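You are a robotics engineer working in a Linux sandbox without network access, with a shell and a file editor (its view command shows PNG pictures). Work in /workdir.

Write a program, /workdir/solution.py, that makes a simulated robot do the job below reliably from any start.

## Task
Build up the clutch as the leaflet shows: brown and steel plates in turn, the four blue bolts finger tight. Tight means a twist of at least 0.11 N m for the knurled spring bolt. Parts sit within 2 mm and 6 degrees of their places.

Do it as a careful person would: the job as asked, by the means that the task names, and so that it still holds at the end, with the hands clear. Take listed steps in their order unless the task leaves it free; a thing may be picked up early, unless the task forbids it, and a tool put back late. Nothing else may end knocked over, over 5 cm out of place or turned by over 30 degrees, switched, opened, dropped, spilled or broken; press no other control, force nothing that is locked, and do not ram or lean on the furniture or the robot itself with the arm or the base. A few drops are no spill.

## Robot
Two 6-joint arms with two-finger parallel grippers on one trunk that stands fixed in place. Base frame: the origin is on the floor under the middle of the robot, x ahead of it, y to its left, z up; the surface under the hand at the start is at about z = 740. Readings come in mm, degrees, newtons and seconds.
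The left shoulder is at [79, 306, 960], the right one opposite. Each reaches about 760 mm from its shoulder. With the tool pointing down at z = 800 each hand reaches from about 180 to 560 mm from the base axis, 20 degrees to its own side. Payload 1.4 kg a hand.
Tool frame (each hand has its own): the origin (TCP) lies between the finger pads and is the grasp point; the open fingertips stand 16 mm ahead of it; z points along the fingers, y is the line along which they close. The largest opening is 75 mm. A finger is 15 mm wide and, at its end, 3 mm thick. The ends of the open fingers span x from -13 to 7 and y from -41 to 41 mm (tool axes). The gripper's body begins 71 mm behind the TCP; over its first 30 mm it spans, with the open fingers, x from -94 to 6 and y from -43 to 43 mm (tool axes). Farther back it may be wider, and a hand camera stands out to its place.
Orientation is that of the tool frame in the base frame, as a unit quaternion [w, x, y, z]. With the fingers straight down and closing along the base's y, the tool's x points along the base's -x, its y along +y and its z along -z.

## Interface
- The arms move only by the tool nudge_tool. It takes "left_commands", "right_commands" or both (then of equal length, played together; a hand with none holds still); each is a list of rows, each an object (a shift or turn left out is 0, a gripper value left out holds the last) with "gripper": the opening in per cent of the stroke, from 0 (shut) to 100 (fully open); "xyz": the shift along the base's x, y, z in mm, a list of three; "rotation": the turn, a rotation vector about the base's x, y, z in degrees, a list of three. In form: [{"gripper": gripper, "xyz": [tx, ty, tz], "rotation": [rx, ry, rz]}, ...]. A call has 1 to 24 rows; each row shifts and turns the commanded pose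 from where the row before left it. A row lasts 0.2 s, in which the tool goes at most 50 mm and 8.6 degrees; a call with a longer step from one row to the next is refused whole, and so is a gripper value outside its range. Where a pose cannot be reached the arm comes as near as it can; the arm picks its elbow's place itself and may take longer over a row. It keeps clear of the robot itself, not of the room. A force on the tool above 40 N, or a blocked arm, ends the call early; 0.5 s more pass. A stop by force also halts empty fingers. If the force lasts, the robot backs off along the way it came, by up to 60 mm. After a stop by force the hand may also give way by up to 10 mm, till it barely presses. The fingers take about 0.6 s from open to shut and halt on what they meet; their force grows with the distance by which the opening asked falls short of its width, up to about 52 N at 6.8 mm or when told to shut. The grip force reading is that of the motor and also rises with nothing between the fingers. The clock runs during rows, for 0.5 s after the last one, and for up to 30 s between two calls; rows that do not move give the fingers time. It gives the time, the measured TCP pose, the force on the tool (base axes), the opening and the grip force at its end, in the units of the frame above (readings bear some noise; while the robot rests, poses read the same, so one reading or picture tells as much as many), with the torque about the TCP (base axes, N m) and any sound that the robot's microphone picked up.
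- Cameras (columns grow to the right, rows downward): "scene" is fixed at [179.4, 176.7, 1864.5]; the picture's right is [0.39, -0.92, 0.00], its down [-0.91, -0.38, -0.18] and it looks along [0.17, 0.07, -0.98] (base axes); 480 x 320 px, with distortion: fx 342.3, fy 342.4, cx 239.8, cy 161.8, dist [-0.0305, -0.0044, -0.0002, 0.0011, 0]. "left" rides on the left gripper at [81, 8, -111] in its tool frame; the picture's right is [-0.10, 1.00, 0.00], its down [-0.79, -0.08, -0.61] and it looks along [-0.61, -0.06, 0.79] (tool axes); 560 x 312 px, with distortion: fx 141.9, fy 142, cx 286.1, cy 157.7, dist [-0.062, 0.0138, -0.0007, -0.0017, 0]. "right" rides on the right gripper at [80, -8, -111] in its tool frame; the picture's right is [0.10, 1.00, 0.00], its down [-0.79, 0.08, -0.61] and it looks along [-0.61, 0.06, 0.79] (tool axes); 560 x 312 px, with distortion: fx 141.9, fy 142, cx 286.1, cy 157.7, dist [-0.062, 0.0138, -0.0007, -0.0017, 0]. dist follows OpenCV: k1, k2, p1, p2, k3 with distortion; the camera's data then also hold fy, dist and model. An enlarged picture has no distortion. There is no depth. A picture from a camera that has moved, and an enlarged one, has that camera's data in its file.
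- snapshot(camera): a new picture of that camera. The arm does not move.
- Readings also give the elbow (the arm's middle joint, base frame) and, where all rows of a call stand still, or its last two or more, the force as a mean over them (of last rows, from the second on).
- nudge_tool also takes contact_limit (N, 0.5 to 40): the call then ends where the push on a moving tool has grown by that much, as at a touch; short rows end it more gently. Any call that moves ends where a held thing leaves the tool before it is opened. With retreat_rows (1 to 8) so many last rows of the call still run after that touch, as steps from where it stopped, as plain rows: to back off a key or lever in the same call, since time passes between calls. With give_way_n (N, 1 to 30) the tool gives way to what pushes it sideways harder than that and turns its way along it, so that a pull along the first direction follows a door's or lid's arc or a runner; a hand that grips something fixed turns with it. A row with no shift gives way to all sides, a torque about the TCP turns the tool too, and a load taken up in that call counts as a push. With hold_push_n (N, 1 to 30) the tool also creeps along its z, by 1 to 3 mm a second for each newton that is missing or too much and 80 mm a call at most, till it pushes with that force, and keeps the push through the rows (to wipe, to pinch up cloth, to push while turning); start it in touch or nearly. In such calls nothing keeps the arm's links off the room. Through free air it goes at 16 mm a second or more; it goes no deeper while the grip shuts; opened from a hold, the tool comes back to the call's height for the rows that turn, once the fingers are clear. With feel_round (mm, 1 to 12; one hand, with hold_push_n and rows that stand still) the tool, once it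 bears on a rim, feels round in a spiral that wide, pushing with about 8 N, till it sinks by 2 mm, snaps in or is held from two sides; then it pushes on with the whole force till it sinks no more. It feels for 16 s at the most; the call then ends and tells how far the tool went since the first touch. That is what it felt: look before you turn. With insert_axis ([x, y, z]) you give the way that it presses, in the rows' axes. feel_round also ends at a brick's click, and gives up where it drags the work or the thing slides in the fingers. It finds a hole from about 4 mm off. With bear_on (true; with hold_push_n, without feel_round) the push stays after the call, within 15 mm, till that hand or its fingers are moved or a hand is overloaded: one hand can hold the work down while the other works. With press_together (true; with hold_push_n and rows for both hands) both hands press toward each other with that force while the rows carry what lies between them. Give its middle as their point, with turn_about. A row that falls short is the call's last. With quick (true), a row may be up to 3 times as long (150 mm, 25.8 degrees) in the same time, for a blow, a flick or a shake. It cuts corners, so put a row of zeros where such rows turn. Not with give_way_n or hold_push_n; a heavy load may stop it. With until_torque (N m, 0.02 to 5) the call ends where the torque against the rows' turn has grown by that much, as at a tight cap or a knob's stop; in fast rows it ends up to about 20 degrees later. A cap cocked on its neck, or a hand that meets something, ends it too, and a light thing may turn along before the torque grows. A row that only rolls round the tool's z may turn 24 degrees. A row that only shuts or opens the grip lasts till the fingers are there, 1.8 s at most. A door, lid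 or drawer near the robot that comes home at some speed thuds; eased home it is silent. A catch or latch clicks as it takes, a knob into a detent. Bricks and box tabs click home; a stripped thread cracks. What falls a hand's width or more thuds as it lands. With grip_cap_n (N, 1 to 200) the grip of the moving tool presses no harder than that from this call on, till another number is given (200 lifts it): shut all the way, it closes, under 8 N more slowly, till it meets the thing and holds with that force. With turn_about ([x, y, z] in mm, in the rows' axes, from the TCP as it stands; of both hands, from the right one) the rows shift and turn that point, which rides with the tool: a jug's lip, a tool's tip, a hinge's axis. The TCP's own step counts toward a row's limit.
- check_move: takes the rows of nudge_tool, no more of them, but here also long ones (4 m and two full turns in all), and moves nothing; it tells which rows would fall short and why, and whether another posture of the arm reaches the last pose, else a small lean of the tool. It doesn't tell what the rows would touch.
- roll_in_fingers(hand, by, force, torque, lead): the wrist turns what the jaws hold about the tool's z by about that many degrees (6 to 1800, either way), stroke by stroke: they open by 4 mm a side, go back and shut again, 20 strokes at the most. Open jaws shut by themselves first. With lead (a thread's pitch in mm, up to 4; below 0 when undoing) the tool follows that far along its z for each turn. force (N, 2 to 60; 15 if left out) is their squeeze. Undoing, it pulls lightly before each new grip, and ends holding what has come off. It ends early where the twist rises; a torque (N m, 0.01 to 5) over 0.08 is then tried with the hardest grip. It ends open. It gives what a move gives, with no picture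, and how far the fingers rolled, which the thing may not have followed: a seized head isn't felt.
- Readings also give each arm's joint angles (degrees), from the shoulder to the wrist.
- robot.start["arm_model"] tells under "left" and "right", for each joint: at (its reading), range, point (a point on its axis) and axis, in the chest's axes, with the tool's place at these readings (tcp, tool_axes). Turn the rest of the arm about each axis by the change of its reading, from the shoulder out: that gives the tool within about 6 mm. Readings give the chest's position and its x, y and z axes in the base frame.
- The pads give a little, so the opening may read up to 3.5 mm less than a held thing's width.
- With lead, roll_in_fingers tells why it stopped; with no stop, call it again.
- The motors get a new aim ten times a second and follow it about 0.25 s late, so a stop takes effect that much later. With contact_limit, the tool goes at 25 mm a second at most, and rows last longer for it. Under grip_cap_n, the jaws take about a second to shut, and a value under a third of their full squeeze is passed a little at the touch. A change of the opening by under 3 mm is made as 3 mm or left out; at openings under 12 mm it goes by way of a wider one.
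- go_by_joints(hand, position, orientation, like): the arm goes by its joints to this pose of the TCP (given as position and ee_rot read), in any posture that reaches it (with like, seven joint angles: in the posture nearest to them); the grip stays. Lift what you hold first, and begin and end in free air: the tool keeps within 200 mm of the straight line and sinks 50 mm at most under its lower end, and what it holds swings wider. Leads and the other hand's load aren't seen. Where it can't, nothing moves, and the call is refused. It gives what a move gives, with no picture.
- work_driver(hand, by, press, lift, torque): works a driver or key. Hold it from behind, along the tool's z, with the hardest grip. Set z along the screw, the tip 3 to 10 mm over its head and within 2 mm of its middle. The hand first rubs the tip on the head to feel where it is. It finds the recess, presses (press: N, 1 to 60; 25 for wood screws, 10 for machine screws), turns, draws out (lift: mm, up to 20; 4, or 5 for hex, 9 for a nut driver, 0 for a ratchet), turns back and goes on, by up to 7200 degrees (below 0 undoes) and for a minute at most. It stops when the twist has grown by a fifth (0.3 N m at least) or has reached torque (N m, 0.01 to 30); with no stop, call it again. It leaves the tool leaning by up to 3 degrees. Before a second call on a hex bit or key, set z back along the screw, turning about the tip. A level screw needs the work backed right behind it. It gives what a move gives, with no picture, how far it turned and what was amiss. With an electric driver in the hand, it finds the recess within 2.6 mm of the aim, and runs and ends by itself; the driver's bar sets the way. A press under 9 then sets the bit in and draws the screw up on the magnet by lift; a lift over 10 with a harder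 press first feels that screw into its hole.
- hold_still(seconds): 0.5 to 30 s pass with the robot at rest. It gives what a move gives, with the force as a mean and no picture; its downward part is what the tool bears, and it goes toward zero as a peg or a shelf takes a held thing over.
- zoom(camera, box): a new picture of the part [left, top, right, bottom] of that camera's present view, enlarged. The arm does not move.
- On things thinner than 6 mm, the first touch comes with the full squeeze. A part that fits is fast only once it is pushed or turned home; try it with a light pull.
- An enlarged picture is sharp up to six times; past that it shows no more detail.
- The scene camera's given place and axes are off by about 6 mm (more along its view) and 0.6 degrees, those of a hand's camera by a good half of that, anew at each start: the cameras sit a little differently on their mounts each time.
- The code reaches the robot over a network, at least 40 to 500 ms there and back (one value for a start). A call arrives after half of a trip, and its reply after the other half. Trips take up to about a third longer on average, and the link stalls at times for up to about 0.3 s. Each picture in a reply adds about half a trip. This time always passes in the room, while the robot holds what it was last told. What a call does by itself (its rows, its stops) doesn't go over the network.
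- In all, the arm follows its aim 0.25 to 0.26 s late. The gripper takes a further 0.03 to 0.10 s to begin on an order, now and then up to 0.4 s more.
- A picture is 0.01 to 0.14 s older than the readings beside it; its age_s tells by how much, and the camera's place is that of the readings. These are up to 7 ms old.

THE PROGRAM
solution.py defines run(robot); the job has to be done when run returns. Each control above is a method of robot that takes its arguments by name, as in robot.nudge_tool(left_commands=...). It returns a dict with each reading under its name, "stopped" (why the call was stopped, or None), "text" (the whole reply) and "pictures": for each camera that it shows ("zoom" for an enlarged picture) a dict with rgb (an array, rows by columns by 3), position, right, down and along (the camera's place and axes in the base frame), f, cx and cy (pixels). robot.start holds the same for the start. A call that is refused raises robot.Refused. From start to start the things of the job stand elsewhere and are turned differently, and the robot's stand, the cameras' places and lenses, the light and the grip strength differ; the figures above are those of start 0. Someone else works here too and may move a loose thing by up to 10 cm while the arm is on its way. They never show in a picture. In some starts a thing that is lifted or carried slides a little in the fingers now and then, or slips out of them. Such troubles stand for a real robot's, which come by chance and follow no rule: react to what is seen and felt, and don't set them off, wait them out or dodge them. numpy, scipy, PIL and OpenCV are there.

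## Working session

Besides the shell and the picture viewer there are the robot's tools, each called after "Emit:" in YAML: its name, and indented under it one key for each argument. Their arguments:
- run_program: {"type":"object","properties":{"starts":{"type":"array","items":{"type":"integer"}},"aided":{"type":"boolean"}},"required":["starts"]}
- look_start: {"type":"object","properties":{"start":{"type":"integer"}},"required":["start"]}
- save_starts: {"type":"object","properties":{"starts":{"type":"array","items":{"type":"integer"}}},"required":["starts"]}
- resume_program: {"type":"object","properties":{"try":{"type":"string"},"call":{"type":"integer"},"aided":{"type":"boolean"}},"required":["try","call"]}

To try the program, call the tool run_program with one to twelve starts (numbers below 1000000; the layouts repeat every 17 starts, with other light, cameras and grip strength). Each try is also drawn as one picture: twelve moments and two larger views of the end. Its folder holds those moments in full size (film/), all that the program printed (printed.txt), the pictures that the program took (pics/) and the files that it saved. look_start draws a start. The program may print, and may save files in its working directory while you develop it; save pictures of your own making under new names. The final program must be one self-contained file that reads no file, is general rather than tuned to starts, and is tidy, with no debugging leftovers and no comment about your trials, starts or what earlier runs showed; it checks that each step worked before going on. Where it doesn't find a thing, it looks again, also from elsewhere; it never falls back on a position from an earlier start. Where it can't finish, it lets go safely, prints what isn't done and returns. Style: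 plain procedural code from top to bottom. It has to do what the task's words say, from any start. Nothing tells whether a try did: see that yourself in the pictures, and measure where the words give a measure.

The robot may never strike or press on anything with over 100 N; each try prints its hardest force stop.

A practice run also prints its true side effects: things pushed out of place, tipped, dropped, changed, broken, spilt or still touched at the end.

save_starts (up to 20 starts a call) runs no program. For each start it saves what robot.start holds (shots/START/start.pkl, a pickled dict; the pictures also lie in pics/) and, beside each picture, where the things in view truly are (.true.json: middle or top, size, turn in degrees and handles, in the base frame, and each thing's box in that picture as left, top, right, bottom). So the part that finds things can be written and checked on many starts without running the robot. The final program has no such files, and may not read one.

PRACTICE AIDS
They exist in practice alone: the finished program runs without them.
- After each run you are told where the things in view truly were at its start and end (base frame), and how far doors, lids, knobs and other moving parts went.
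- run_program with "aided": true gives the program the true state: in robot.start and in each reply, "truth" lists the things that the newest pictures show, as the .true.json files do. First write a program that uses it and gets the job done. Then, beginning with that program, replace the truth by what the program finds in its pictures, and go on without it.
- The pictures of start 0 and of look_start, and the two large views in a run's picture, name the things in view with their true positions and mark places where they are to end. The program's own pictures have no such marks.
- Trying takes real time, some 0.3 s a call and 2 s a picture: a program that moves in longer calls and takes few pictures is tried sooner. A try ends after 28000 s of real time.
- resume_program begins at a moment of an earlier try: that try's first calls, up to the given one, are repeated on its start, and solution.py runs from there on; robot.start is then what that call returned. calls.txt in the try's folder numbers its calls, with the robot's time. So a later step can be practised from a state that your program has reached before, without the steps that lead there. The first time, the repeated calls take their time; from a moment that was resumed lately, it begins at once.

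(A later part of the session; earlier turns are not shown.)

```bash
cd /workdir && cat src/a_geom.py src/b_edges.py src/c_arm.py
```

```text
from functools import partial

import cv2
import numpy as np
from scipy.linalg import block_diag
from scipy.spatial.transform import Rotation


# ---------------------------------------------------------------- geometry

def rot(axis, degrees):
    """Rotation matrix about the x, y or z axis (0, 1, 2)."""
    c, s = np.cos(np.radians(degrees)), np.sin(np.radians(degrees))
    i, j = (axis + 1) % 3, (axis + 2) % 3
    R = np.eye(3)
    R[i, i], R[i, j], R[j, i], R[j, j] = c, -s, s, c
    return R


def frame(position=(0, 0, 0), R=None):
    T = np.eye(4)
    T[:3, 3] = position
    if R is not None:
        T[:3, :3] = R
    return T


def inv(T):
    return frame(-T[:3, :3].T @ T[:3, 3], T[:3, :3].T)


def apply(T, points):
    return np.asarray(points, float) @ T[:3, :3].T + T[:3, 3]


def exp6(v):
    """Frame of a shift (mm) and a rotation vector (degrees)."""
    return frame(v[:3], cv2.Rodrigues(np.radians(np.asarray(v[3:], float)))[0])


def log6(T):
    return np.r_[T[:3, 3], Rotation.from_matrix(T[:3, :3]).as_rotvec(degrees=True)]


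def flat(x, y, z, yaw=0.0):
    return frame((x, y, z), rot(2, yaw))


def yaw_of(T):
    return np.degrees(np.arctan2(T[1, 0] - T[0, 1], T[0, 0] + T[1, 1]))


def tilt_of(T):
    return float(np.degrees(np.arccos(np.clip(T[2, 2], -1, 1))))


def with_tilt(T, up, tilt):
    """The pose, turned about its origin till its z makes this angle with `up`."""
    across = np.cross(up, T[:3, 2])
    turn = (tilt - np.degrees(np.arctan2(np.linalg.norm(across), up @ T[:3, 2]))) * across / max(1e-9, np.linalg.norm(across))
    return frame(T[:3, 3], exp6(np.r_[0, 0, 0, turn])[:3, :3] @ T[:3, :3])


def angle_between(A, B):
    return float(np.degrees(np.arccos(np.clip((np.sum(A[:3, :3] * B[:3, :3]) - 1) / 2, -1, 1))))


def apart(A, B):
    """The level distance between two poses."""
    return float(np.linalg.norm((A - B)[:2, 3]))


def wrap(angle, period=360.0):
    return (angle + period / 2) % period - period / 2


def polar(radius, degrees, z=0.0):
    return np.array([radius * np.cos(np.radians(degrees)), radius * np.sin(np.radians(degrees)), z])


# ---------------------------------------------------------------- fitting shapes to pictures
# An edge sample is a row: point (3), tangent (3), colour weights (3).  The weighted colour is
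# higher on the tangent's left as seen from outside; weights of zero accept any contrast.

LIGHT = np.array([1.0, 1.0, 1.0]) / 3
RED = np.array([1.0, -0.6, -0.4])
BLUE = np.array([-0.7, -0.3, 1.0])
NOT_GREEN = np.array([0.6, -1.0, 0.4])
BROWN = np.array([1.0, -1.4, 0.3])
GREEN = -NOT_GREEN
WARM = np.array([1.0, -0.2, -0.1])
BRASS = np.array([1.0, -0.8, -0.2])
PALE = np.array([0.0, 0.0, 1.0])
ANY = np.zeros(3)


def arc(radius, z, colour, centre=(0, 0), start=0.0, end=360.0, step=1.5):
    """Samples of a level arc; the colour is higher inside it."""
    count = max(2, int(np.radians(end - start) * radius / step))
    a = np.radians(start + (np.arange(count) + 0.5) / count * (end - start))
    c, s, zero = np.cos(a), np.sin(a), np.zeros(count)
    return np.c_[centre[0] + radius * c, centre[1] + radius * s, zero + z, -s, c, zero, np.tile(colour, (count, 1))]


def line(a, b, colour, step=1.5):
    a, b = np.asarray(a, float), np.asarray(b, float)
    length = np.linalg.norm(b - a)
    count = max(1, int(round(length / step)))
    along = (np.arange(count)[:, None] + 0.5) / count
    return np.c_[a + along * (b - a), np.tile((b - a) / length, (count, 1)), np.tile(colour, (count, 1))]


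def repeated(edges, count, first=0.0):
    """The samples, repeated evenly round the z axis."""
    turns = [rot(2, first + 360.0 * i / count).T for i in range(count)]
    return np.vstack([np.c_[edges[:, :3] @ R, edges[:, 3:6] @ R, edges[:, 6:]] for R in turns])


def bearing_of(eye, centre=(0, 0)):
    return np.degrees(np.arctan2(eye[1] - centre[1], eye[0] - centre[0]))


def flanks(radius, low, high, colour, eye, centre=(0, 0), step=1.0):
    """The two outline edges of an upright cylinder seen from the eye; the colour is higher inside."""
    middle = np.array([centre[0], centre[1], 0.0])
    half = np.degrees(np.arccos(min(1.0, radius / max(1e-6, np.hypot(*(eye[:2] - middle[:2]))))))
    a = bearing_of(eye, centre)
    return np.vstack([line(middle + polar(radius, a + half, low), middle + polar(radius, a + half, high), colour, step),
                      line(middle + polar(radius, a - half, high), middle + polar(radius, a - half, low), colour, step)])


def near_arc(radius, z, colour, eye, centre=(0, 0), half=70.0, step=1.0):
    a = bearing_of(eye, centre)
    return arc(radius, z, colour, centre, a - half, a + half, step)


def far_arc(radius, z, colour, eye, centre=(0, 0), half=90.0, step=1.0):
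    a = bearing_of(eye, centre) + 180
    return arc(radius, z, colour, centre, a - half, a + half, step)


def behind_tube(points, eye, outer, low, high, inner=0.0, centre=(0, 0)):
    """Which points are hidden from the eye by an upright tube or cylinder."""
    ray = eye - points
    start = points[:, :2] - centre
    rise = np.where(np.abs(ray[:, 2]) < 1e-6, 1e-6, ray[:, 2])
    t0, t1 = (low - points[:, 2]) / rise, (high - points[:, 2]) / rise
    first = np.maximum(np.minimum(t0, t1), 1.2 / np.linalg.norm(ray, axis=1))
    last = np.minimum(np.maximum(t0, t1), 1.0)
    nearest = np.clip(-(start * ray[:, :2]).sum(1) / np.maximum((ray[:, :2] ** 2).sum(1), 1e-9), first, last)
    least, at_first, at_last = [np.linalg.norm(start + t[:, None] * ray[:, :2], axis=1) for t in (nearest, first, last)]
    return (first < last) & (least < outer) & (np.maximum(at_first, at_last) > inner)


def behind_solids(points, eye, solids):
    """Which points are hidden from the eye by upright tubes, each (centre, inner, outer, low, high)."""
    covered = np.zeros(len(points), bool)
    for centre, inner, outer, low, high in solids:
        covered |= behind_tube(points, eye, outer + 0.5, low, high, inner - 0.5, centre)
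    return covered


# A view is an undistorted picture: its image, focal length, centre, the camera's pose, and a test for covered points.

def softened(rgb):
    return cv2.GaussianBlur(np.asarray(rgb, np.float32), (0, 0), 0.7)


def project(view, points):
    seen = apply(inv(view["camera"]), points)
    return seen[..., :2] / np.maximum(seen[..., 2:], 1.0) * view["f"] + view["centre"]


def ray_of(view, pixel):
    ray = view["camera"][:3, :3] @ np.r_[(pixel - view["centre"]) / view["f"], 1.0]
    return ray / np.linalg.norm(ray)


def sample(image, pixels):
    shape = pixels.shape[:-1]
    grid = pixels.reshape(shape[0], -1, 2).astype(np.float32)
    return cv2.remap(image, grid, None, cv2.INTER_LINEAR, borderMode=cv2.BORDER_REPLICATE).reshape(*shape, -1)


def in_picture(view, pixels, margin=3):
    height, width = view["image"].shape[:2]
    return (pixels > margin).all(-1) & (pixels[..., 0] < width - 1 - margin) & (pixels[..., 1] < height - 1 - margin)


def close_up(view, point, half, detail):
    """What lies within `half` mm of a point, as a camera turned toward it would show it with `detail` mm to a pixel."""
    toward = apply(inv(view["camera"]), point)
    distance = np.linalg.norm(toward)
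    R = Rotation.align_vectors([toward], [[0, 0, 1]])[0].as_matrix()
    size, fine = int(2 * half / detail), int(np.ceil(0.8 * detail * view["f"] / toward[2].clip(0.3 * distance)))
    lenses = [np.array([[f, 0, u], [0, f, v], [0, 0, 1]]) for f, (u, v) in
              ((view["f"], view["centre"]), (fine * distance / detail, [(size * fine - 1) / 2] * 2))]
    image = cv2.warpPerspective(view["image"], lenses[0] @ R @ np.linalg.inv(lenses[1]), (size * fine,) * 2,
                                flags=cv2.INTER_LINEAR | cv2.WARP_INVERSE_MAP, borderMode=cv2.BORDER_REPLICATE)
    return {"image": softened(cv2.resize(image, (size, size), interpolation=cv2.INTER_AREA)), "f": distance / detail,
            "centre": np.full(2, (size - 1) / 2), "camera": view["camera"] @ frame(R=R), "hidden": view["hidden"], "slopes": {}}


def visible(view, shape, T):
    """The samples of a shape at T that nothing covers.  shape(eye) gives them all, for an eye in the shape's frame."""
    edges = shape(apply(inv(T), view["camera"][:3, 3]))
    return edges[~view["hidden"](apply(T, edges[:, :3]))]


def edges_in_view(view, T, edges):
    """The samples that fall into the picture, with their pixels and normals."""
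    points = apply(T, edges[:, :3])
    pixels, depth = project(view, points), apply(inv(view["camera"]), points)[:, 2]
    tangent = project(view, points + 0.1 * edges[:, 3:6] @ T[:3, :3].T) - pixels
    length = np.linalg.norm(tangent, axis=1)
    keep = in_picture(view, pixels) & (depth > 20) & (length * depth > 0.02 * view["f"])
    tangent = tangent[keep] / length[keep, None]
    return edges[keep], pixels[keep], np.c_[tangent[:, 1], -tangent[:, 0]]


def match_edges(view, pixels, normals, colours, reach):
    """For each sample, the offset along its normal to the best edge within reach, and that edge's strength."""
    steps = np.arange(-np.ceil(reach) - 2, np.ceil(reach) + 3)
    along = np.c_[-normals[:, 1], normals[:, 0]]
    where = pixels[:, None] + steps[None, :, None] * normals[:, None]
    profile = sum(sample(view["image"], where + k * along[:, None]) for k in (-1.2, 0.0, 1.2)) / 3
    slope = (profile[:, 2:] - profile[:, :-2]) / 2
    signed = np.abs(colours).sum(1) > 0
    response = np.where(signed[:, None], (slope * colours[:, None]).sum(2), np.linalg.norm(slope, axis=2) / 1.7)
    before, at, after = response[:, :-2], response[:, 1:-1], response[:, 2:]
    strength = at / (profile[:, 2:-2].mean(2) + 25)
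    peak = (at >= before) & (at > after) & (strength > 0.008)
    rating = np.where(peak, np.sqrt(np.maximum(strength, 0)) * np.exp(-0.5 * (steps[2:-2] / (0.75 * reach)) ** 2), 0)
    rows, best = np.arange(len(pixels)), rating.argmax(1)
    b, m, a = before[rows, best], at[rows, best], after[rows, best]
    offset = steps[2:-2][best] + np.clip(0.5 * (b - a) / np.minimum(b - 2 * m + a, -1e-6), -0.5, 0.5)
    return offset, np.where(rating[rows, best] > 0, strength[rows, best], 0.0)


def fit_edges(view, edges, T, spread, reaches, expected):
    """Moves the pose T till the samples lie on the picture's edges, looking less far (in pixels) in each round.
    It is drawn toward `expected`, with `spread` as its standard deviations or its information matrix.
    Gives the pose and the share of samples that met an edge."""
    prior = np.diag(1.0 / np.asarray(spread, float) ** 2) if np.ndim(spread) == 1 else spread
    for reach in reaches:
        shown, pixels, normals = edges_in_view(view, T, edges)
        if len(shown) < 25:
            return T, 0.0
        offset, strength = match_edges(view, pixels, normals, shown[:, 6:], reach)
        seen = inv(view["camera"]) @ T
        points = apply(seen, shown[:, :3])
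        pull = (np.c_[normals, -(normals * points[:, :2]).sum(1) / points[:, 2]] * view["f"] / points[:, 2:]) @ seen[:3, :3]
        rows = np.c_[pull, np.radians(np.cross(shown[:, :3], pull))]
        drift, step = log6(inv(expected) @ T), np.zeros(6)
        for width in (1.2 * reach, 0.8 * reach, max(1.2, 0.5 * reach)):
            weight = np.minimum(strength / 0.03, 1.0) * np.maximum(0, 1 - ((offset - rows @ step) / width) ** 2) ** 2
            weight /= max(1.0, 0.5 * reach) ** 2
            step = np.linalg.solve(rows.T @ (rows * weight[:, None]) + prior, rows.T @ (weight * offset) - prior @ drift)
        T = T @ exp6(step)
    return T, float(((strength > 0) & (np.abs(offset - rows @ step) < np.maximum(1.0, 0.22 * view["f"] / points[:, 2]))).mean())


def resting(T, shift, tilt, turn):
    """Information matrix of a part that rests at T, from how far it may shift, tilt, and turn on its floor."""
    across = np.cross(T[2, :3], [0, 0, 1])
    tipping = np.outer(across, across) / (across @ across) if np.linalg.norm(across) > 0.3 else np.diag([1.0, 1.0, 0.0])
    return block_diag(np.eye(3) / shift ** 2, tipping / tilt ** 2 + (np.eye(3) - tipping) / turn ** 2)


def slope_maps(view, colour, blur):
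    """Softened and evened gradients of one colour weighting, kept with the view."""
    key = (tuple(colour), blur)
    if key not in view["slopes"]:
        weights = colour if colour.any() else LIGHT
        plain = cv2.GaussianBlur(view["image"] @ weights.astype(np.float32), (0, 0), blur)
        level = cv2.GaussianBlur(view["image"] @ LIGHT.astype(np.float32), (0, 0), 2 * blur) + 25
        gx, gy = [cv2.Sobel(plain, cv2.CV_32F, *d, scale=blur / 8) / level for d in ((1, 0), (0, 1))]
        size = np.hypot(gx, gy) + 0.03
        view["slopes"][key] = (gx / size, gy / size)
    return view["slopes"][key]


def shifted_poses(view, edges, T, radius, count=2, blur=2.0):
    """Slides the samples over the picture by up to `radius` pixels; gives the best (likeness, pose) pairs."""
    edges, pixels, normals = edges_in_view(view, T, edges)
    if len(edges) < 25:
        return []
    pick = np.linspace(0, len(edges) - 1, min(len(edges), 220)).astype(int)
    step = max(1, int(round(blur)))
    radius = int(radius) // step * step
    likeness = np.zeros((2 * radius // step + 1,) * 2, np.float32)
    padded = {}
    for (u, v), (nx, ny), colour in zip(np.round(pixels[pick]).astype(int), normals[pick].tolist(), map(tuple, edges[pick, 6:])):
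        if colour not in padded:
            padded[colour] = [np.pad(g, radius) for g in slope_maps(view, np.array(colour), blur)]
        gx, gy = [g[v:v + 2 * radius + 1:step, u:u + 2 * radius + 1:step] for g in padded[colour]]
        response = gx * nx + gy * ny
        likeness += response * np.abs(response) if any(colour) else 0.6 * response ** 2
    peaks = np.argwhere(likeness >= cv2.dilate(likeness, np.ones((5, 5), np.uint8)))
    middle, eye = apply(T, edges[:, :3].mean(0)), view["camera"][:3, 3]
    poses = []
    for row, column in peaks[np.argsort(-likeness[tuple(peaks.T)])[:count]]:
        ray = ray_of(view, project(view, middle) + np.array([column, row]) * step - radius)
        poses.append((float(likeness[row, column]) / len(pick), frame(eye + ray * np.linalg.norm(middle - eye) - middle) @ T))
    return poses


def refit(view, shape, guess, spread, expected=None, first=(12, 9, 6, 5)):
    """The shape's pose near the guess, and the share of its outline that was seen there."""
    T, expected = guess, guess if expected is None else expected
    for reaches in (first, (4, 3, 2, 2)):
        T, share = fit_edges(view, visible(view, shape, T), T, spread, reaches, expected)
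    return T, share


def search(view, shape, guess, spread, radius, yaws=(0,), enough=1.0, expected=None, deep=True):
    """Like refit, for a shape that may be up to `radius` mm off the guess, also in depth, and turned by any of the yaws."""
    best, wide = refit(view, shape, guess, spread, expected), radius > 12
    for again in range(1 + wide):
        if best[1] >= enough:
            break
        start = best[0] if again else guess
        sight = start[:3, 3] - view["camera"][:3, 3]
        distance = np.linalg.norm(sight)
        found = []
        for yaw in yaws:
            for farther in range(-10 - 10 * wide, 11 + 10 * wide, 10) if deep and distance < 400 else (0,):
                T = frame(sight / distance * farther) @ start @ flat(0, 0, 0, yaw)
                found += shifted_poses(view, visible(view, shape, T), T, min(150, radius * view["f"] / distance))
        for _, T in sorted(found, key=lambda pair: -pair[0])[:4]:
            if best[1] < enough:
                best = max(best, refit(view, shape, T, spread, expected, (9, 6, 5) if wide else (6, 5)), key=lambda fit: fit[1])
    return best


# ---------------------------------------------------------------- the arm's kinematics

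SIDE = {"left": 1.0, "right": -1.0}
BUILDER, HELPER = "left", "right"
OTHER = {BUILDER: HELPER, HELPER: BUILDER}
TCP = np.array([44.1, 0.0, 166.5])
FOREARM = np.hypot(245.0, 60.0)


def shoulder(hand):
    return np.array([60.0, 300.0 * SIDE[hand], 960.4])


def distance_from(hand, T):
    return np.linalg.norm(T[:2, 3] - shoulder(hand)[:2])


def forward(hand, q):
    s = SIDE[hand]
    R = rot(2, -s * q[0])
    p = shoulder(hand) + R @ [20.0, 0, 0]
    for angle, link in zip(q[1:4], ([0, 0, 264.0], [-60.0, 0, 245.0], [0, 0, 74.2])):
        R = R @ rot(1, angle)
        p = p + R @ link
    R = R @ rot(0, -s * (q[4] - 90)) @ rot(2, -s * q[5])
    return frame(p + R @ TCP, R)


def inverse(hand, T):
    """Joint angles for a tool pose, or None beyond the arm's length."""
    s = SIDE[hand]
    wrist = T[:3, 3] - T[:3, :3] @ TCP - shoulder(hand)
    heading = np.degrees(np.arctan2(wrist[1], wrist[0]))
    R = rot(2, -heading) @ T[:3, :3]
    pitch = np.degrees(np.arctan2(R[0, 2], R[2, 2])) % 360
    swing = np.degrees(np.arcsin(np.clip(-R[1, 2], -1, 1)))
    roll = np.degrees(np.arctan2(R[1, 0], R[1, 1]))
    x, _, z = rot(2, -heading) @ wrist - rot(1, pitch) @ [0, 0, 74.2] - [20.0, 0, 0]
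    cosine = (x * x + z * z - 264.0 ** 2 - FOREARM ** 2) / (2 * 264.0 * FOREARM)
    if abs(cosine) > 1:
        return None
    bend = np.arccos(cosine)
    upper = np.degrees(np.arctan2(x, z) - np.arctan2(FOREARM * np.sin(bend), 264.0 + FOREARM * np.cos(bend)))
    elbow = np.degrees(bend + np.arctan2(60.0, 245.0))
    return np.array([-s * heading, upper, elbow, pitch - upper - elbow, 90 - s * swing, -s * roll])
```

```bash
cd /workdir && cat src/e_motion.py src/f_look.py src/i_bolts.py
```

```text
# ---------------------------------------------------------------- moving the arms
# Poses are in the frame of the readings.  That frame is off by millimetres and degrees, so each goal
# comes from a fresh picture and each move is made relative to where the hand reads now.

SIDE_STEP = np.array([0.9, 0.0, -0.8, 0.8, 1.5, 2.0])
REVERSAL = np.array([0.0, -0.8, 0.0, 1.0, 0.0, 0.0])
JOINT_LOW = np.array([-140.0, -80.0, 36.0, -82.0, 10.0, -110.0])
JOINT_HIGH = np.array([165.0, 110.0, 168.0, 82.0, 170.0, 110.0])
STROKE = 75.0
STILL = {"xyz": [0, 0, 0]}
CARRY_HEIGHT = TABLE + 100.0


def camera_pose(picture):
    axes = np.array([picture["right"], picture["down"], picture["along"]], float).T
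    return frame(picture["position"], Rotation.from_matrix(axes).as_matrix())


def take_reading(bot, reply):
    bot["reply"] = reply
    for hand in SIDE:
        w, x, y, z = reply[hand + "_ee_rot"]
        bot["pose"][hand] = frame(reply[hand + "_position"], Rotation.from_quat([x, y, z, w]).as_matrix())
        bot["opening"][hand] = reply[hand + "_opening"]


def connect(robot):
    """What the program knows.  Places are noted as the scene camera sees them; each hand sees them a little shifted.
    "loose" is the point where the part in work left the fingers, till it is seated, set down or gripped again."""
    pictures = robot.start["pictures"]
    bot = {"robot": robot, "lens": pictures, "pose": {"scene": camera_pose(pictures["scene"])}, "opening": {}, "held": dict.fromkeys(SIDE),
           "places": {name: [] for name in KINDS}, "shift": dict.fromkeys(pictures, np.eye(4)), "solids": list(BASKET_SOLIDS),
           "last shift": {}, "mistaken": [], "vacated": [], "failed grips": [], "steps": list(STEPS), "loose": None, "first scene": None}
    take_reading(bot, robot.start)
    bot["given mount"] = {camera: inv(pose) @ camera_pose(pictures[camera]) for camera, pose in bot["pose"].items()}
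    bot["mount"] = dict(bot["given mount"])
    return bot


def tool_rotation(yaw, lean):
    """Fingers down and leaning toward `yaw`, closing level across it."""
    return rot(2, yaw) @ rot(1, -lean) @ np.diag([-1.0, 1.0, -1.0])


def heading_of(T):
    return np.degrees(np.arctan2(-T[0, 1], T[1, 1]))


def raised(T, height, up=(0, 0, 1)):
    return frame(height * np.asarray(up, float)) @ T


def joint_margin(hand, T):
    q = inverse(hand, T)
    return -90.0 if q is None else float(np.minimum(q - JOINT_LOW, JOINT_HIGH - q).min())


def difference(start, end):
    """Shift and rotation vector, in base axes, from one pose to another."""
    return end[:3, 3] - start[:3, 3], Rotation.from_matrix(end[:3, :3] @ start[:3, :3].T).as_rotvec(degrees=True)


def between(start, end, step=36.0):
    """Evenly spaced poses after the start, up to the end."""
    shift, turn = difference(start, end)
    count = int(max(1, np.ceil(np.linalg.norm(shift) / step), np.ceil(np.linalg.norm(turn) / 8.0)))
    return [frame(start[:3, 3] + shift * k / count, exp6(np.r_[0, 0, 0, turn * k / count])[:3, :3] @ start[:3, :3])
            for k in range(1, count + 1)]


def row_from(start, end):
    shift, turn = difference(start, end)
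    return {"xyz": [round(float(v), 3) for v in shift], "rotation": [round(float(v), 4) for v in turn]}


def fell_short(bot):
    """Whether the last call ended early at a row that the arm couldn't reach."""
    return "out of reach" in bot["reply"]["text"]


def play(bot, hand, rows, **options):
    """Plays rows; tells why they were stopped, if they were."""
    for first in range(0, len(rows), 24):
        take_reading(bot, bot["robot"].nudge_tool(**{hand + "_commands": rows[first:first + 24]}, **options))
        if bot["reply"]["stopped"] or fell_short(bot):
            break
    return bot["reply"]["stopped"]


def lose_hold(bot, hand):
    held, bot["held"][hand] = bot["held"][hand], None
    bot["loose"] = apply(inv(bot["shift"][hand]) @ bot["pose"][hand], held["pose"][:3, 3])


def send(bot, hand, rows, **options):
    """Plays rows.  A stop, or a part that is gone from the fingers, ends the attempt."""
    stopped, held = play(bot, hand, rows, **options), bot["held"][hand]
    if held and (bot["opening"][hand] < held["part"]["width"] - 6 or "left the tool" in str(stopped)):
        lose_hold(bot, hand)
        raise RuntimeError(f"the {held['part']['name']} slipped out of the fingers")
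    if stopped:
        raise RuntimeError(f"the {hand} arm stopped: {stopped}")


def grip_row(opening):
    return {"gripper": float(np.clip(100 * opening / STROKE, 0, 100))}


def rows_through(start, legs):
    poses = [start]
    for pose, step in legs:
        poses += between(poses[-1], pose, step)
    return [row_from(*pair) for pair in zip(poses, poses[1:])]


def move(bot, hand, legs, opening=None, rest=1, origin=None):
    """Goes through legs of (pose, mm per row).  A hand that presses on something is short of its aim: `origin` then
    tells where it was last sent."""
    rows = rows_through(bot["pose"][hand] if origin is None else origin, legs) + [STILL] * rest
    if opening is not None:
        rows[0] = {**rows[0], **grip_row(opening)}
    send(bot, hand, rows)
    if np.linalg.norm((bot["pose"][hand] - legs[-1][0])[:3, 3]) > 30:
        raise RuntimeError(f"the {hand} arm fell short of its goal")


def joints_turned(hand, T, turns):
    q = inverse(hand, T)
    return T if q is None else forward(hand, q + turns)


def way_down(hand, goal, height, up=(0, 0, 1)):
    """Legs that always bring each joint to the goal from the same side, so that its friction and play repeat."""
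    top = raised(goal, height, up)
    return [(joints_turned(hand, top, SIDE_STEP), 36), (top, 5), (raised(goal, 4, up), 6), (goal, 2)]


def lift(bot, hand, height, up=(0, 0, 1), origin=None):
    """Straight up, with a lead for the joints that have to reverse against their friction."""
    here = bot["pose"][hand]
    lead = joints_turned(hand, here, REVERSAL)
    move(bot, hand, [(lead, 36), (raised(lead, 16, up), 4), (raised(here, height, up), 12)], origin=origin, rest=2)


def cruise(hand, start, end):
    """Legs along the straight line, kept away from the arm's own base; by the joints where one would come to its end."""
    nearest, poses = min(290.0, *[distance_from(hand, T) for T in (start, end)]), []
    for T in between(start, end, 40):
        out = np.r_[T[:2, 3] - shoulder(hand)[:2], 0]
        poses.append(frame(out * max(0.0, nearest / np.linalg.norm(out) - 1)) @ T)
    joints = [inverse(hand, T) for T in (start, end)]
    if min(joint_margin(hand, T) for T in poses) < -1 and all(q is not None for q in joints):
        poses = [forward(hand, q) for q in np.linspace(*joints, len(poses) + 1)[1:]]
        poses = [raised(T, max(0.0, min(start[2, 3], end[2, 3]) - T[2, 3])) for T in poses]
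    return [(T, 48) for T in poses]


def travel(bot, hand, goal, opening=None):
    """Up to carrying height, across, and down to the goal."""
    here, held = bot["pose"][hand], bot["held"][hand]
    height = CARRY_HEIGHT + FINGER_END + (held["part"]["tip"] - held["part"]["low"] if held else 0)
    start, end = [raised(T, max(0.0, height - T[2, 3])) for T in (here, raised(goal, 12))]
    legs = [(start, 36)] + cruise(hand, start, end) if apart(goal, here) > 25 else []
    move(bot, hand, legs + way_down(hand, goal, 12), opening, rest=2)


def park(bot, hand):
    """Takes the hand out to its own side, clear of the work and of the other arm."""
    goal = frame(shoulder(hand) + polar(290, 80 * SIDE[hand], -30), tool_rotation(80 * SIDE[hand], 0))
    if np.linalg.norm((goal - bot["pose"][hand])[:3, 3]) > 40:
        travel(bot, hand, goal)


# ---------------------------------------------------------------- taking pictures

def outline(T, radius, low, high):
    """Points round an upright cylinder at T."""
    return apply(T, [polar(radius, a, z) for a in range(0, 360, 30) for z in (low, high)])


def covering(bot, camera, with_held=True, with_basket=True, others=()):
    """A test that tells which points are behind the camera's own fingers, what they hold, the basket or other things."""
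    tool, held = bot["pose"][camera], bot["held"].get(camera)
    eye = (tool @ bot["mount"][camera])[:3, 3]
    opening = max(bot["opening"].get(camera, 0), held["part"]["width"] if held else 0)
    things = [(T, KINDS[name]["solids"]) for name, T in others]
    if held and with_held:
        things.append((tool @ held["pose"], held["part"]["solids"]))
    if with_basket:
        things += [(bot["shift"][camera] @ place, bot["solids"]) for place in bot["places"]["basket"]]

    def hidden(points):
        covered = np.zeros(len(points), bool)
        if camera in SIDE:
            start = apply(inv(tool), eye)
            rays = apply(inv(tool), points) - start
            length = np.linalg.norm(rays, axis=1)[:, None, None]
            along = 65 + np.linspace(0, 1, 30)[None, :, None] * (np.minimum(length - 2, 175) - 65)
            covered = in_fingers(start + along * rays[:, None] / length, opening, 0.7 if with_held else 0.0).any(1)
        for T, solids in things:
            covered |= behind_solids(apply(inv(T), points), apply(inv(T), eye), solids)
        return covered
    return hidden


def pixels_of(bot, camera, points):
    """Where the points lie in the camera's plain picture, and that picture's size."""
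    lens = bot["lens"][camera]
    size = np.array(lens["rgb"].shape[1::-1], float)
    seen = apply(inv(bot["pose"][camera] @ bot["mount"][camera]), points)
    seen = np.c_[np.clip(seen[:, :2] / np.maximum(seen[:, 2:], 20), -0.65 * size / lens["f"], 0.65 * size / lens["f"]), np.ones(len(seen))]
    matrix = np.array([[lens["f"], 0, lens["cx"]], [0, lens["fy"], lens["cy"]], [0, 0, 1]], float)
    return cv2.projectPoints(seen, np.zeros(3), np.zeros(3), matrix, np.array(lens["dist"], float))[0].reshape(-1, 2), size


def enlarged(bot, camera, low, high):
    picture = bot["robot"].zoom(camera=camera, box=[int(round(v)) for v in np.r_[low, high]])["pictures"]["zoom"]
    bot["pose"][camera] = camera_pose(picture) @ inv(bot["given mount"][camera])
    return {"image": picture["rgb"], "f": float(picture["f"]), "centre": np.array([picture["cx"], picture["cy"]], float),
            "camera": bot["pose"][camera] @ bot["mount"][camera], "hidden": covering(bot, camera), "slopes": {}}


def look(bot, camera, points):
    """An enlarged picture that takes in these points.  It is taken again while the arm still sways."""
    for _ in range(4):
        pixels, size = pixels_of(bot, camera, points)
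        low, high, before = pixels.min(0) - 4, pixels.max(0) + 4, bot["pose"][camera]
        half = size / 2 * np.clip(((high - low) / size).max(), 1 / 6, 0.8)
        middle = np.clip((low + high) / 2, half, size - half)
        view = enlarged(bot, camera, middle - half, middle + half)
        if np.linalg.norm((bot["pose"][camera] - before)[:3, 3]) < 1.0:
            break
        say('   sway', (bot["pose"][camera] - before)[:3, 3])
        take_reading(bot, bot["robot"].hold_still(seconds=0.6))
    return {**view, "image": softened(view["image"])}


def panorama(bot, camera, points):
    """The sharpest picture of these points, put together from enlarged ones; None if they are out of sight."""
    pixels, size = pixels_of(bot, camera, points)
    fields = np.unique(np.floor(6 * pixels / size), axis=0)
    tiles = [enlarged(bot, camera, field * size / 6, (field + 1) * size / 6) for field in fields if 0 <= field.min() <= field.max() < 6]
    if not tiles:
        return None
    f = np.median([tile["f"] for tile in tiles])
    corners = np.array([(corner - tile["centre"]) * f / tile["f"] for tile in tiles for corner in (0, size)])
    centre, (width, height) = -corners.min(0), np.ptp(corners, axis=0).astype(int)
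    image = np.full((height, width, 3), 90, np.uint8)
    for tile in tiles:
        scale = f / tile["f"]
        cv2.warpAffine(np.ascontiguousarray(tile["image"], np.uint8), np.c_[scale * np.eye(2), centre - scale * tile["centre"]],
                       (width, height), image, cv2.INTER_LINEAR, cv2.BORDER_TRANSPARENT)
    return {**tiles[0], "image": image, "f": f, "centre": centre}


def calibrate_mount(bot, hand):
    """Finds where the camera truly sits on the hand, from the open fingers in its picture."""
    tool, given = bot["pose"][hand], bot["given mount"][hand]
    edges = finger_shape(bot["opening"][hand])
    view = look(bot, hand, apply(tool, edges[:, :3]))
    fits = [fit_edges(view, edges, T, (5, 5, 5, 0.15, 0.15, 0.15), (10, 8, 6, 4, 3, 2, 2), tool)
            for farther in (-0.03, 0.0, 0.03) for _, T in shifted_poses(view, edges, tool @ frame(-farther * given[:3, 3]), 50, 1)]
    T, share = max(fits, key=lambda fit: fit[1], default=(tool, 0.0))
    say('mount', hand, share, log6(inv(given) @ inv(T) @ view["camera"]))
    if share > 0.45:
        bot["mount"][hand] = inv(T) @ view["camera"]


# ---------------------------------------------------------------- turning the bolts
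# A stroke is a list of tool poses round a post, for fingertips at the level of the post's foot.

BOSS_TOP = 69.0
LEAST_TWIST = 0.11
LIGHT_GRIP, FIRM_GRIP = 14, 40


def bolt_height(bot, post, guesses):
    """The height of the bolt's head over the table, from a picture; None if it isn't seen in the post."""
    view = see_basket(bot, 12, outline(bot["shift"][BUILDER] @ post, 12, BOLT_TIGHT, max(guesses) + 14))
    axis = bot["shift"][BUILDER] @ post
    view["hidden"] = covering(bot, BUILDER, with_held=False)
    pose, share = max([refit(view, bolt_shape, axis @ flat(0, 0, guess), (0.25, 0.25, 3, 0.3, 0.3, 1), first=(6, 5)) for guess in guesses],
                      key=lambda fit: fit[1])
    off = (inv(axis) @ pose)[:3, 3]
    draw(view, bolt_shape, pose, share, 'bolt')
    say('   bolt', share, off)
    return off[2] if share > 0.5 and np.hypot(*off[:2]) < 2.5 and BOLT_TIGHT - 2 < off[2] < 81 else None


def find_head(bot, spot):
    """Like bolt_height, for a bolt at any depth, with more looks from other sides if need be."""
    post = locate(bot, "basket") @ flat(*spot, 0)
    head = bolt_height(bot, post, np.arange(BOLT_TIGHT, 80, 2))
    for aside in [(0, 0), (0, 90), (0, -90)]:
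        if head is None:
            watch_from(bot, BUILDER, post[:2, 3] + aside, 60)
            head = bolt_height(bot, post, np.arange(BOLT_TIGHT, 80, 2))
    return head


def swing_room(axis, toward, lean, way, elbow):
    """How far the hand can swing one way round an axis while its elbow stays bent by this much."""
    for swing in range(0, 76, 4):
        T = axis @ flat(0, 0, 80) @ grasp_pose(FINGERTIPS, toward + way * swing, lean)
        if joint_margin(BUILDER, T) < 7 or inverse(BUILDER, T)[2] < elbow or apply(T, CAMERA_BODY)[0] < TRUNK_FRONT:
            break
    return swing - 4


def plan_stroke(bot, post, troubles):
    """The longest easy clockwise stroke round the post, and its angle.  A stretched arm sways, so it is stretched only
    as far as need be, and each trouble shortens the stroke."""
    axis = bot["shift"][BUILDER] @ post
    toward = bearing_of(axis[:3, 3], shoulder(BUILDER)) - yaw_of(axis)
    for elbow in (62, 55, 47):
        options = [(lean, [swing_room(axis, toward, lean, way, elbow) for way in (1, -1)]) for lean in range(12, 57, 4)]
        lean, ends = max(options, key=lambda option: sum(option[1]) - 1.3 * option[0])
        if sum(ends) >= 64:
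            break
    if sum(ends) < 20:
        raise RuntimeError("the bolt is out of reach")
    before, after = [max(min(end, 24), end - 8 * troubles) for end in ends]
    say('stroke', elbow, lean, before, after)
    headings = np.linspace(toward + before, toward - after, int(np.ceil((before + after) / 34)) + 1)
    return [post @ grasp_pose(FINGERTIPS, heading, lean) for heading in headings], before + after


def stroke_sighting(bot, pose, height):
    return {"goal": bot["shift"][BUILDER] @ raised(pose, height), "up": bot["shift"][BUILDER][:3, 2], "point": [0, 0, FINGER_END]}


def learn_stroke(bot, stroke, height, opening):
    """Swings the empty hand over the bolt.  Gives where it has to be sent for each pose of the stroke, and where it is sent now."""
    def sight(pose=stroke[0]):
        see_basket(bot, 20)
        return stroke_sighting(bot, pose, height)

    travel(bot, BUILDER, stroke_sighting(bot, stroke[0], height)["goal"], opening)
    path = [steer(bot, BUILDER, sight, 0.0, 13.0, 3.0, (-2.0, 3.0), 3.0)["goal"]]
    sent, shift_at_start = bot["pose"][BUILDER], bot["shift"][BUILDER]
    for before, pose in zip(stroke, stroke[1:]):
        goal = path[-1] @ inv(before) @ pose
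        move(bot, BUILDER, [(goal, 12)], origin=sent)
        sent = goal
        shift, turn = difference(bot["pose"][BUILDER], sight(pose)["goal"])
        say('   learn', shift, turn)
        path.append(frame(goal[:3, 3] + shift, exp6(np.r_[0, 0, 0, turn])[:3, :3] @ goal[:3, :3]))
    bot["shift"][BUILDER] = shift_at_start
    return path, sent


def twist_on(bot, hold):
    """The torque with which the bolt bears against the hand, with the joints' friction in it.  `hold` is its axis in the tool frame."""
    axis, reply = bot["pose"][BUILDER] @ hold, bot["reply"]
    lever = (bot["pose"][BUILDER] - axis)[:3, 3] / 1000
    return float((np.array(reply[BUILDER + "_moment"]) + np.cross(lever, reply[BUILDER + "_wrist_force"])) @ axis[:3, 2])


def swing(bot, sent, poses, squeeze):
    """Grips the bolt and turns the hand through the poses.  The fingers may slide round the head.  Gives where the hand is sent now."""
    rows = [grip_row(0)] + rows_through(sent, [(T, 12) for T in poses]) + [STILL] * 3
    stopped = play(bot, BUILDER, rows, grip_cap_n=squeeze)
    if stopped and "left the tool" not in stopped:
        raise RuntimeError(f"the {BUILDER} arm stopped: {stopped}")
    return bot["pose"][BUILDER] if stopped or fell_short(bot) else poses[-1]


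def swing_back(bot, sent, passed, start, width):
    """Lets go of the bolt, swings back over the poses that were passed, well over the boss, and comes down at the start."""
    rows = rows_through(sent, [(raised(T, 16), 8) for T in [sent] + passed[::-1]] + way_down(BUILDER, start, 16))
    rows[3].update(grip_row(width + 14))
    send(bot, BUILDER, [grip_row(width + 4)] + rows + [STILL])


def tighten(bot, spot, head, troubles):
    """Turns the bolt that stands in a post, stroke by stroke, till it is down and a firm grip has twice felt it tight."""
    post, width = locate(bot, "basket") @ flat(*spot, 0), KINDS["bolt"]["width"]
    stroke, angle = plan_stroke(bot, post, troubles)
    hold = inv(stroke[0]) @ post
    learned, sent = learn_stroke(bot, stroke, head + 19, width + 14)
    start = raised(learned[0], -16.5)
    move(bot, BUILDER, [(T, 12) for T in learned[-2:0:-1]] + way_down(BUILDER, start, 16), origin=sent)
    free, felt, doubts = [], 0, 0

    def sight():
        nonlocal head, doubts
        seen = bolt_height(bot, post, head + np.array([0, -2, 2]))
        head, doubts = (head, doubts + 1) if seen is None else ((head + seen) / 2, doubts)
        return stroke_sighting(bot, stroke[0], max(head + 2.5, BOSS_TOP + 2))

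    for count in range(int(360 * 11 / angle)):
        goal = steer(bot, BUILDER, sight, 0.0, 15.0, 3.0, (-1.8, 1.8), 4.0)["goal"]
        sent = bot["pose"][BUILDER]
        start = frame((sent + goal)[:3, 3] / 2, goal[:3, :3])
        path = [frame((goal - learned[0])[:3, 3]) @ T for T in learned[1:]]
        if head > BOLT_TIGHT + 1.5 and count < 360 * 8 / angle or not free:
            made, sent = len(path), swing(bot, sent, path, LIGHT_GRIP)
            free.append(twist_on(bot, hold))
            say('  stroke', count, 'head', head, 'twist', free[-1], bot['opening'][BUILDER], bot['reply']['left_finger_force'], (bot['pose'][BUILDER] - path[-1])[:3, 3], bot['reply']['left_wrist_force'])
        else:
            for made in range(1, len(path) + 1):
                sent = swing(bot, sent, [path[made - 1]], FIRM_GRIP)
                twist = twist_on(bot, hold) - np.clip(np.median(free), -0.05, 0.15)
                say('  firm', count, made, 'head', head, 'twist', twist, bot['opening'][BUILDER], bot['reply']['left_finger_force'], (bot['pose'][BUILDER] - path[made - 1])[:3, 3], np.linalg.norm(difference(bot['pose'][BUILDER], path[made - 1])[1]))
                if twist > 1.4 * LEAST_TWIST and bot["opening"][BUILDER] > width - 4 and head < BOLT_TIGHT + 1.3:
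                    felt += 1
                    break
        if bot["opening"][BUILDER] > width - 4:
            head, doubts = max(BOLT_TIGHT, head - angle / 360 * made / len(path)), max(0, doubts - 1)
        else:
            doubts += 2
        if felt == 2 or doubts > 5:
            break
        swing_back(bot, sent, path[:made - 1], start, width)
    send(bot, BUILDER, [grip_row(width + 4)])
    lift(bot, BUILDER, 50, bot["shift"][BUILDER][:3, 2], sent)
    if felt < 2:
        raise RuntimeError("the bolt doesn't get tight")
```

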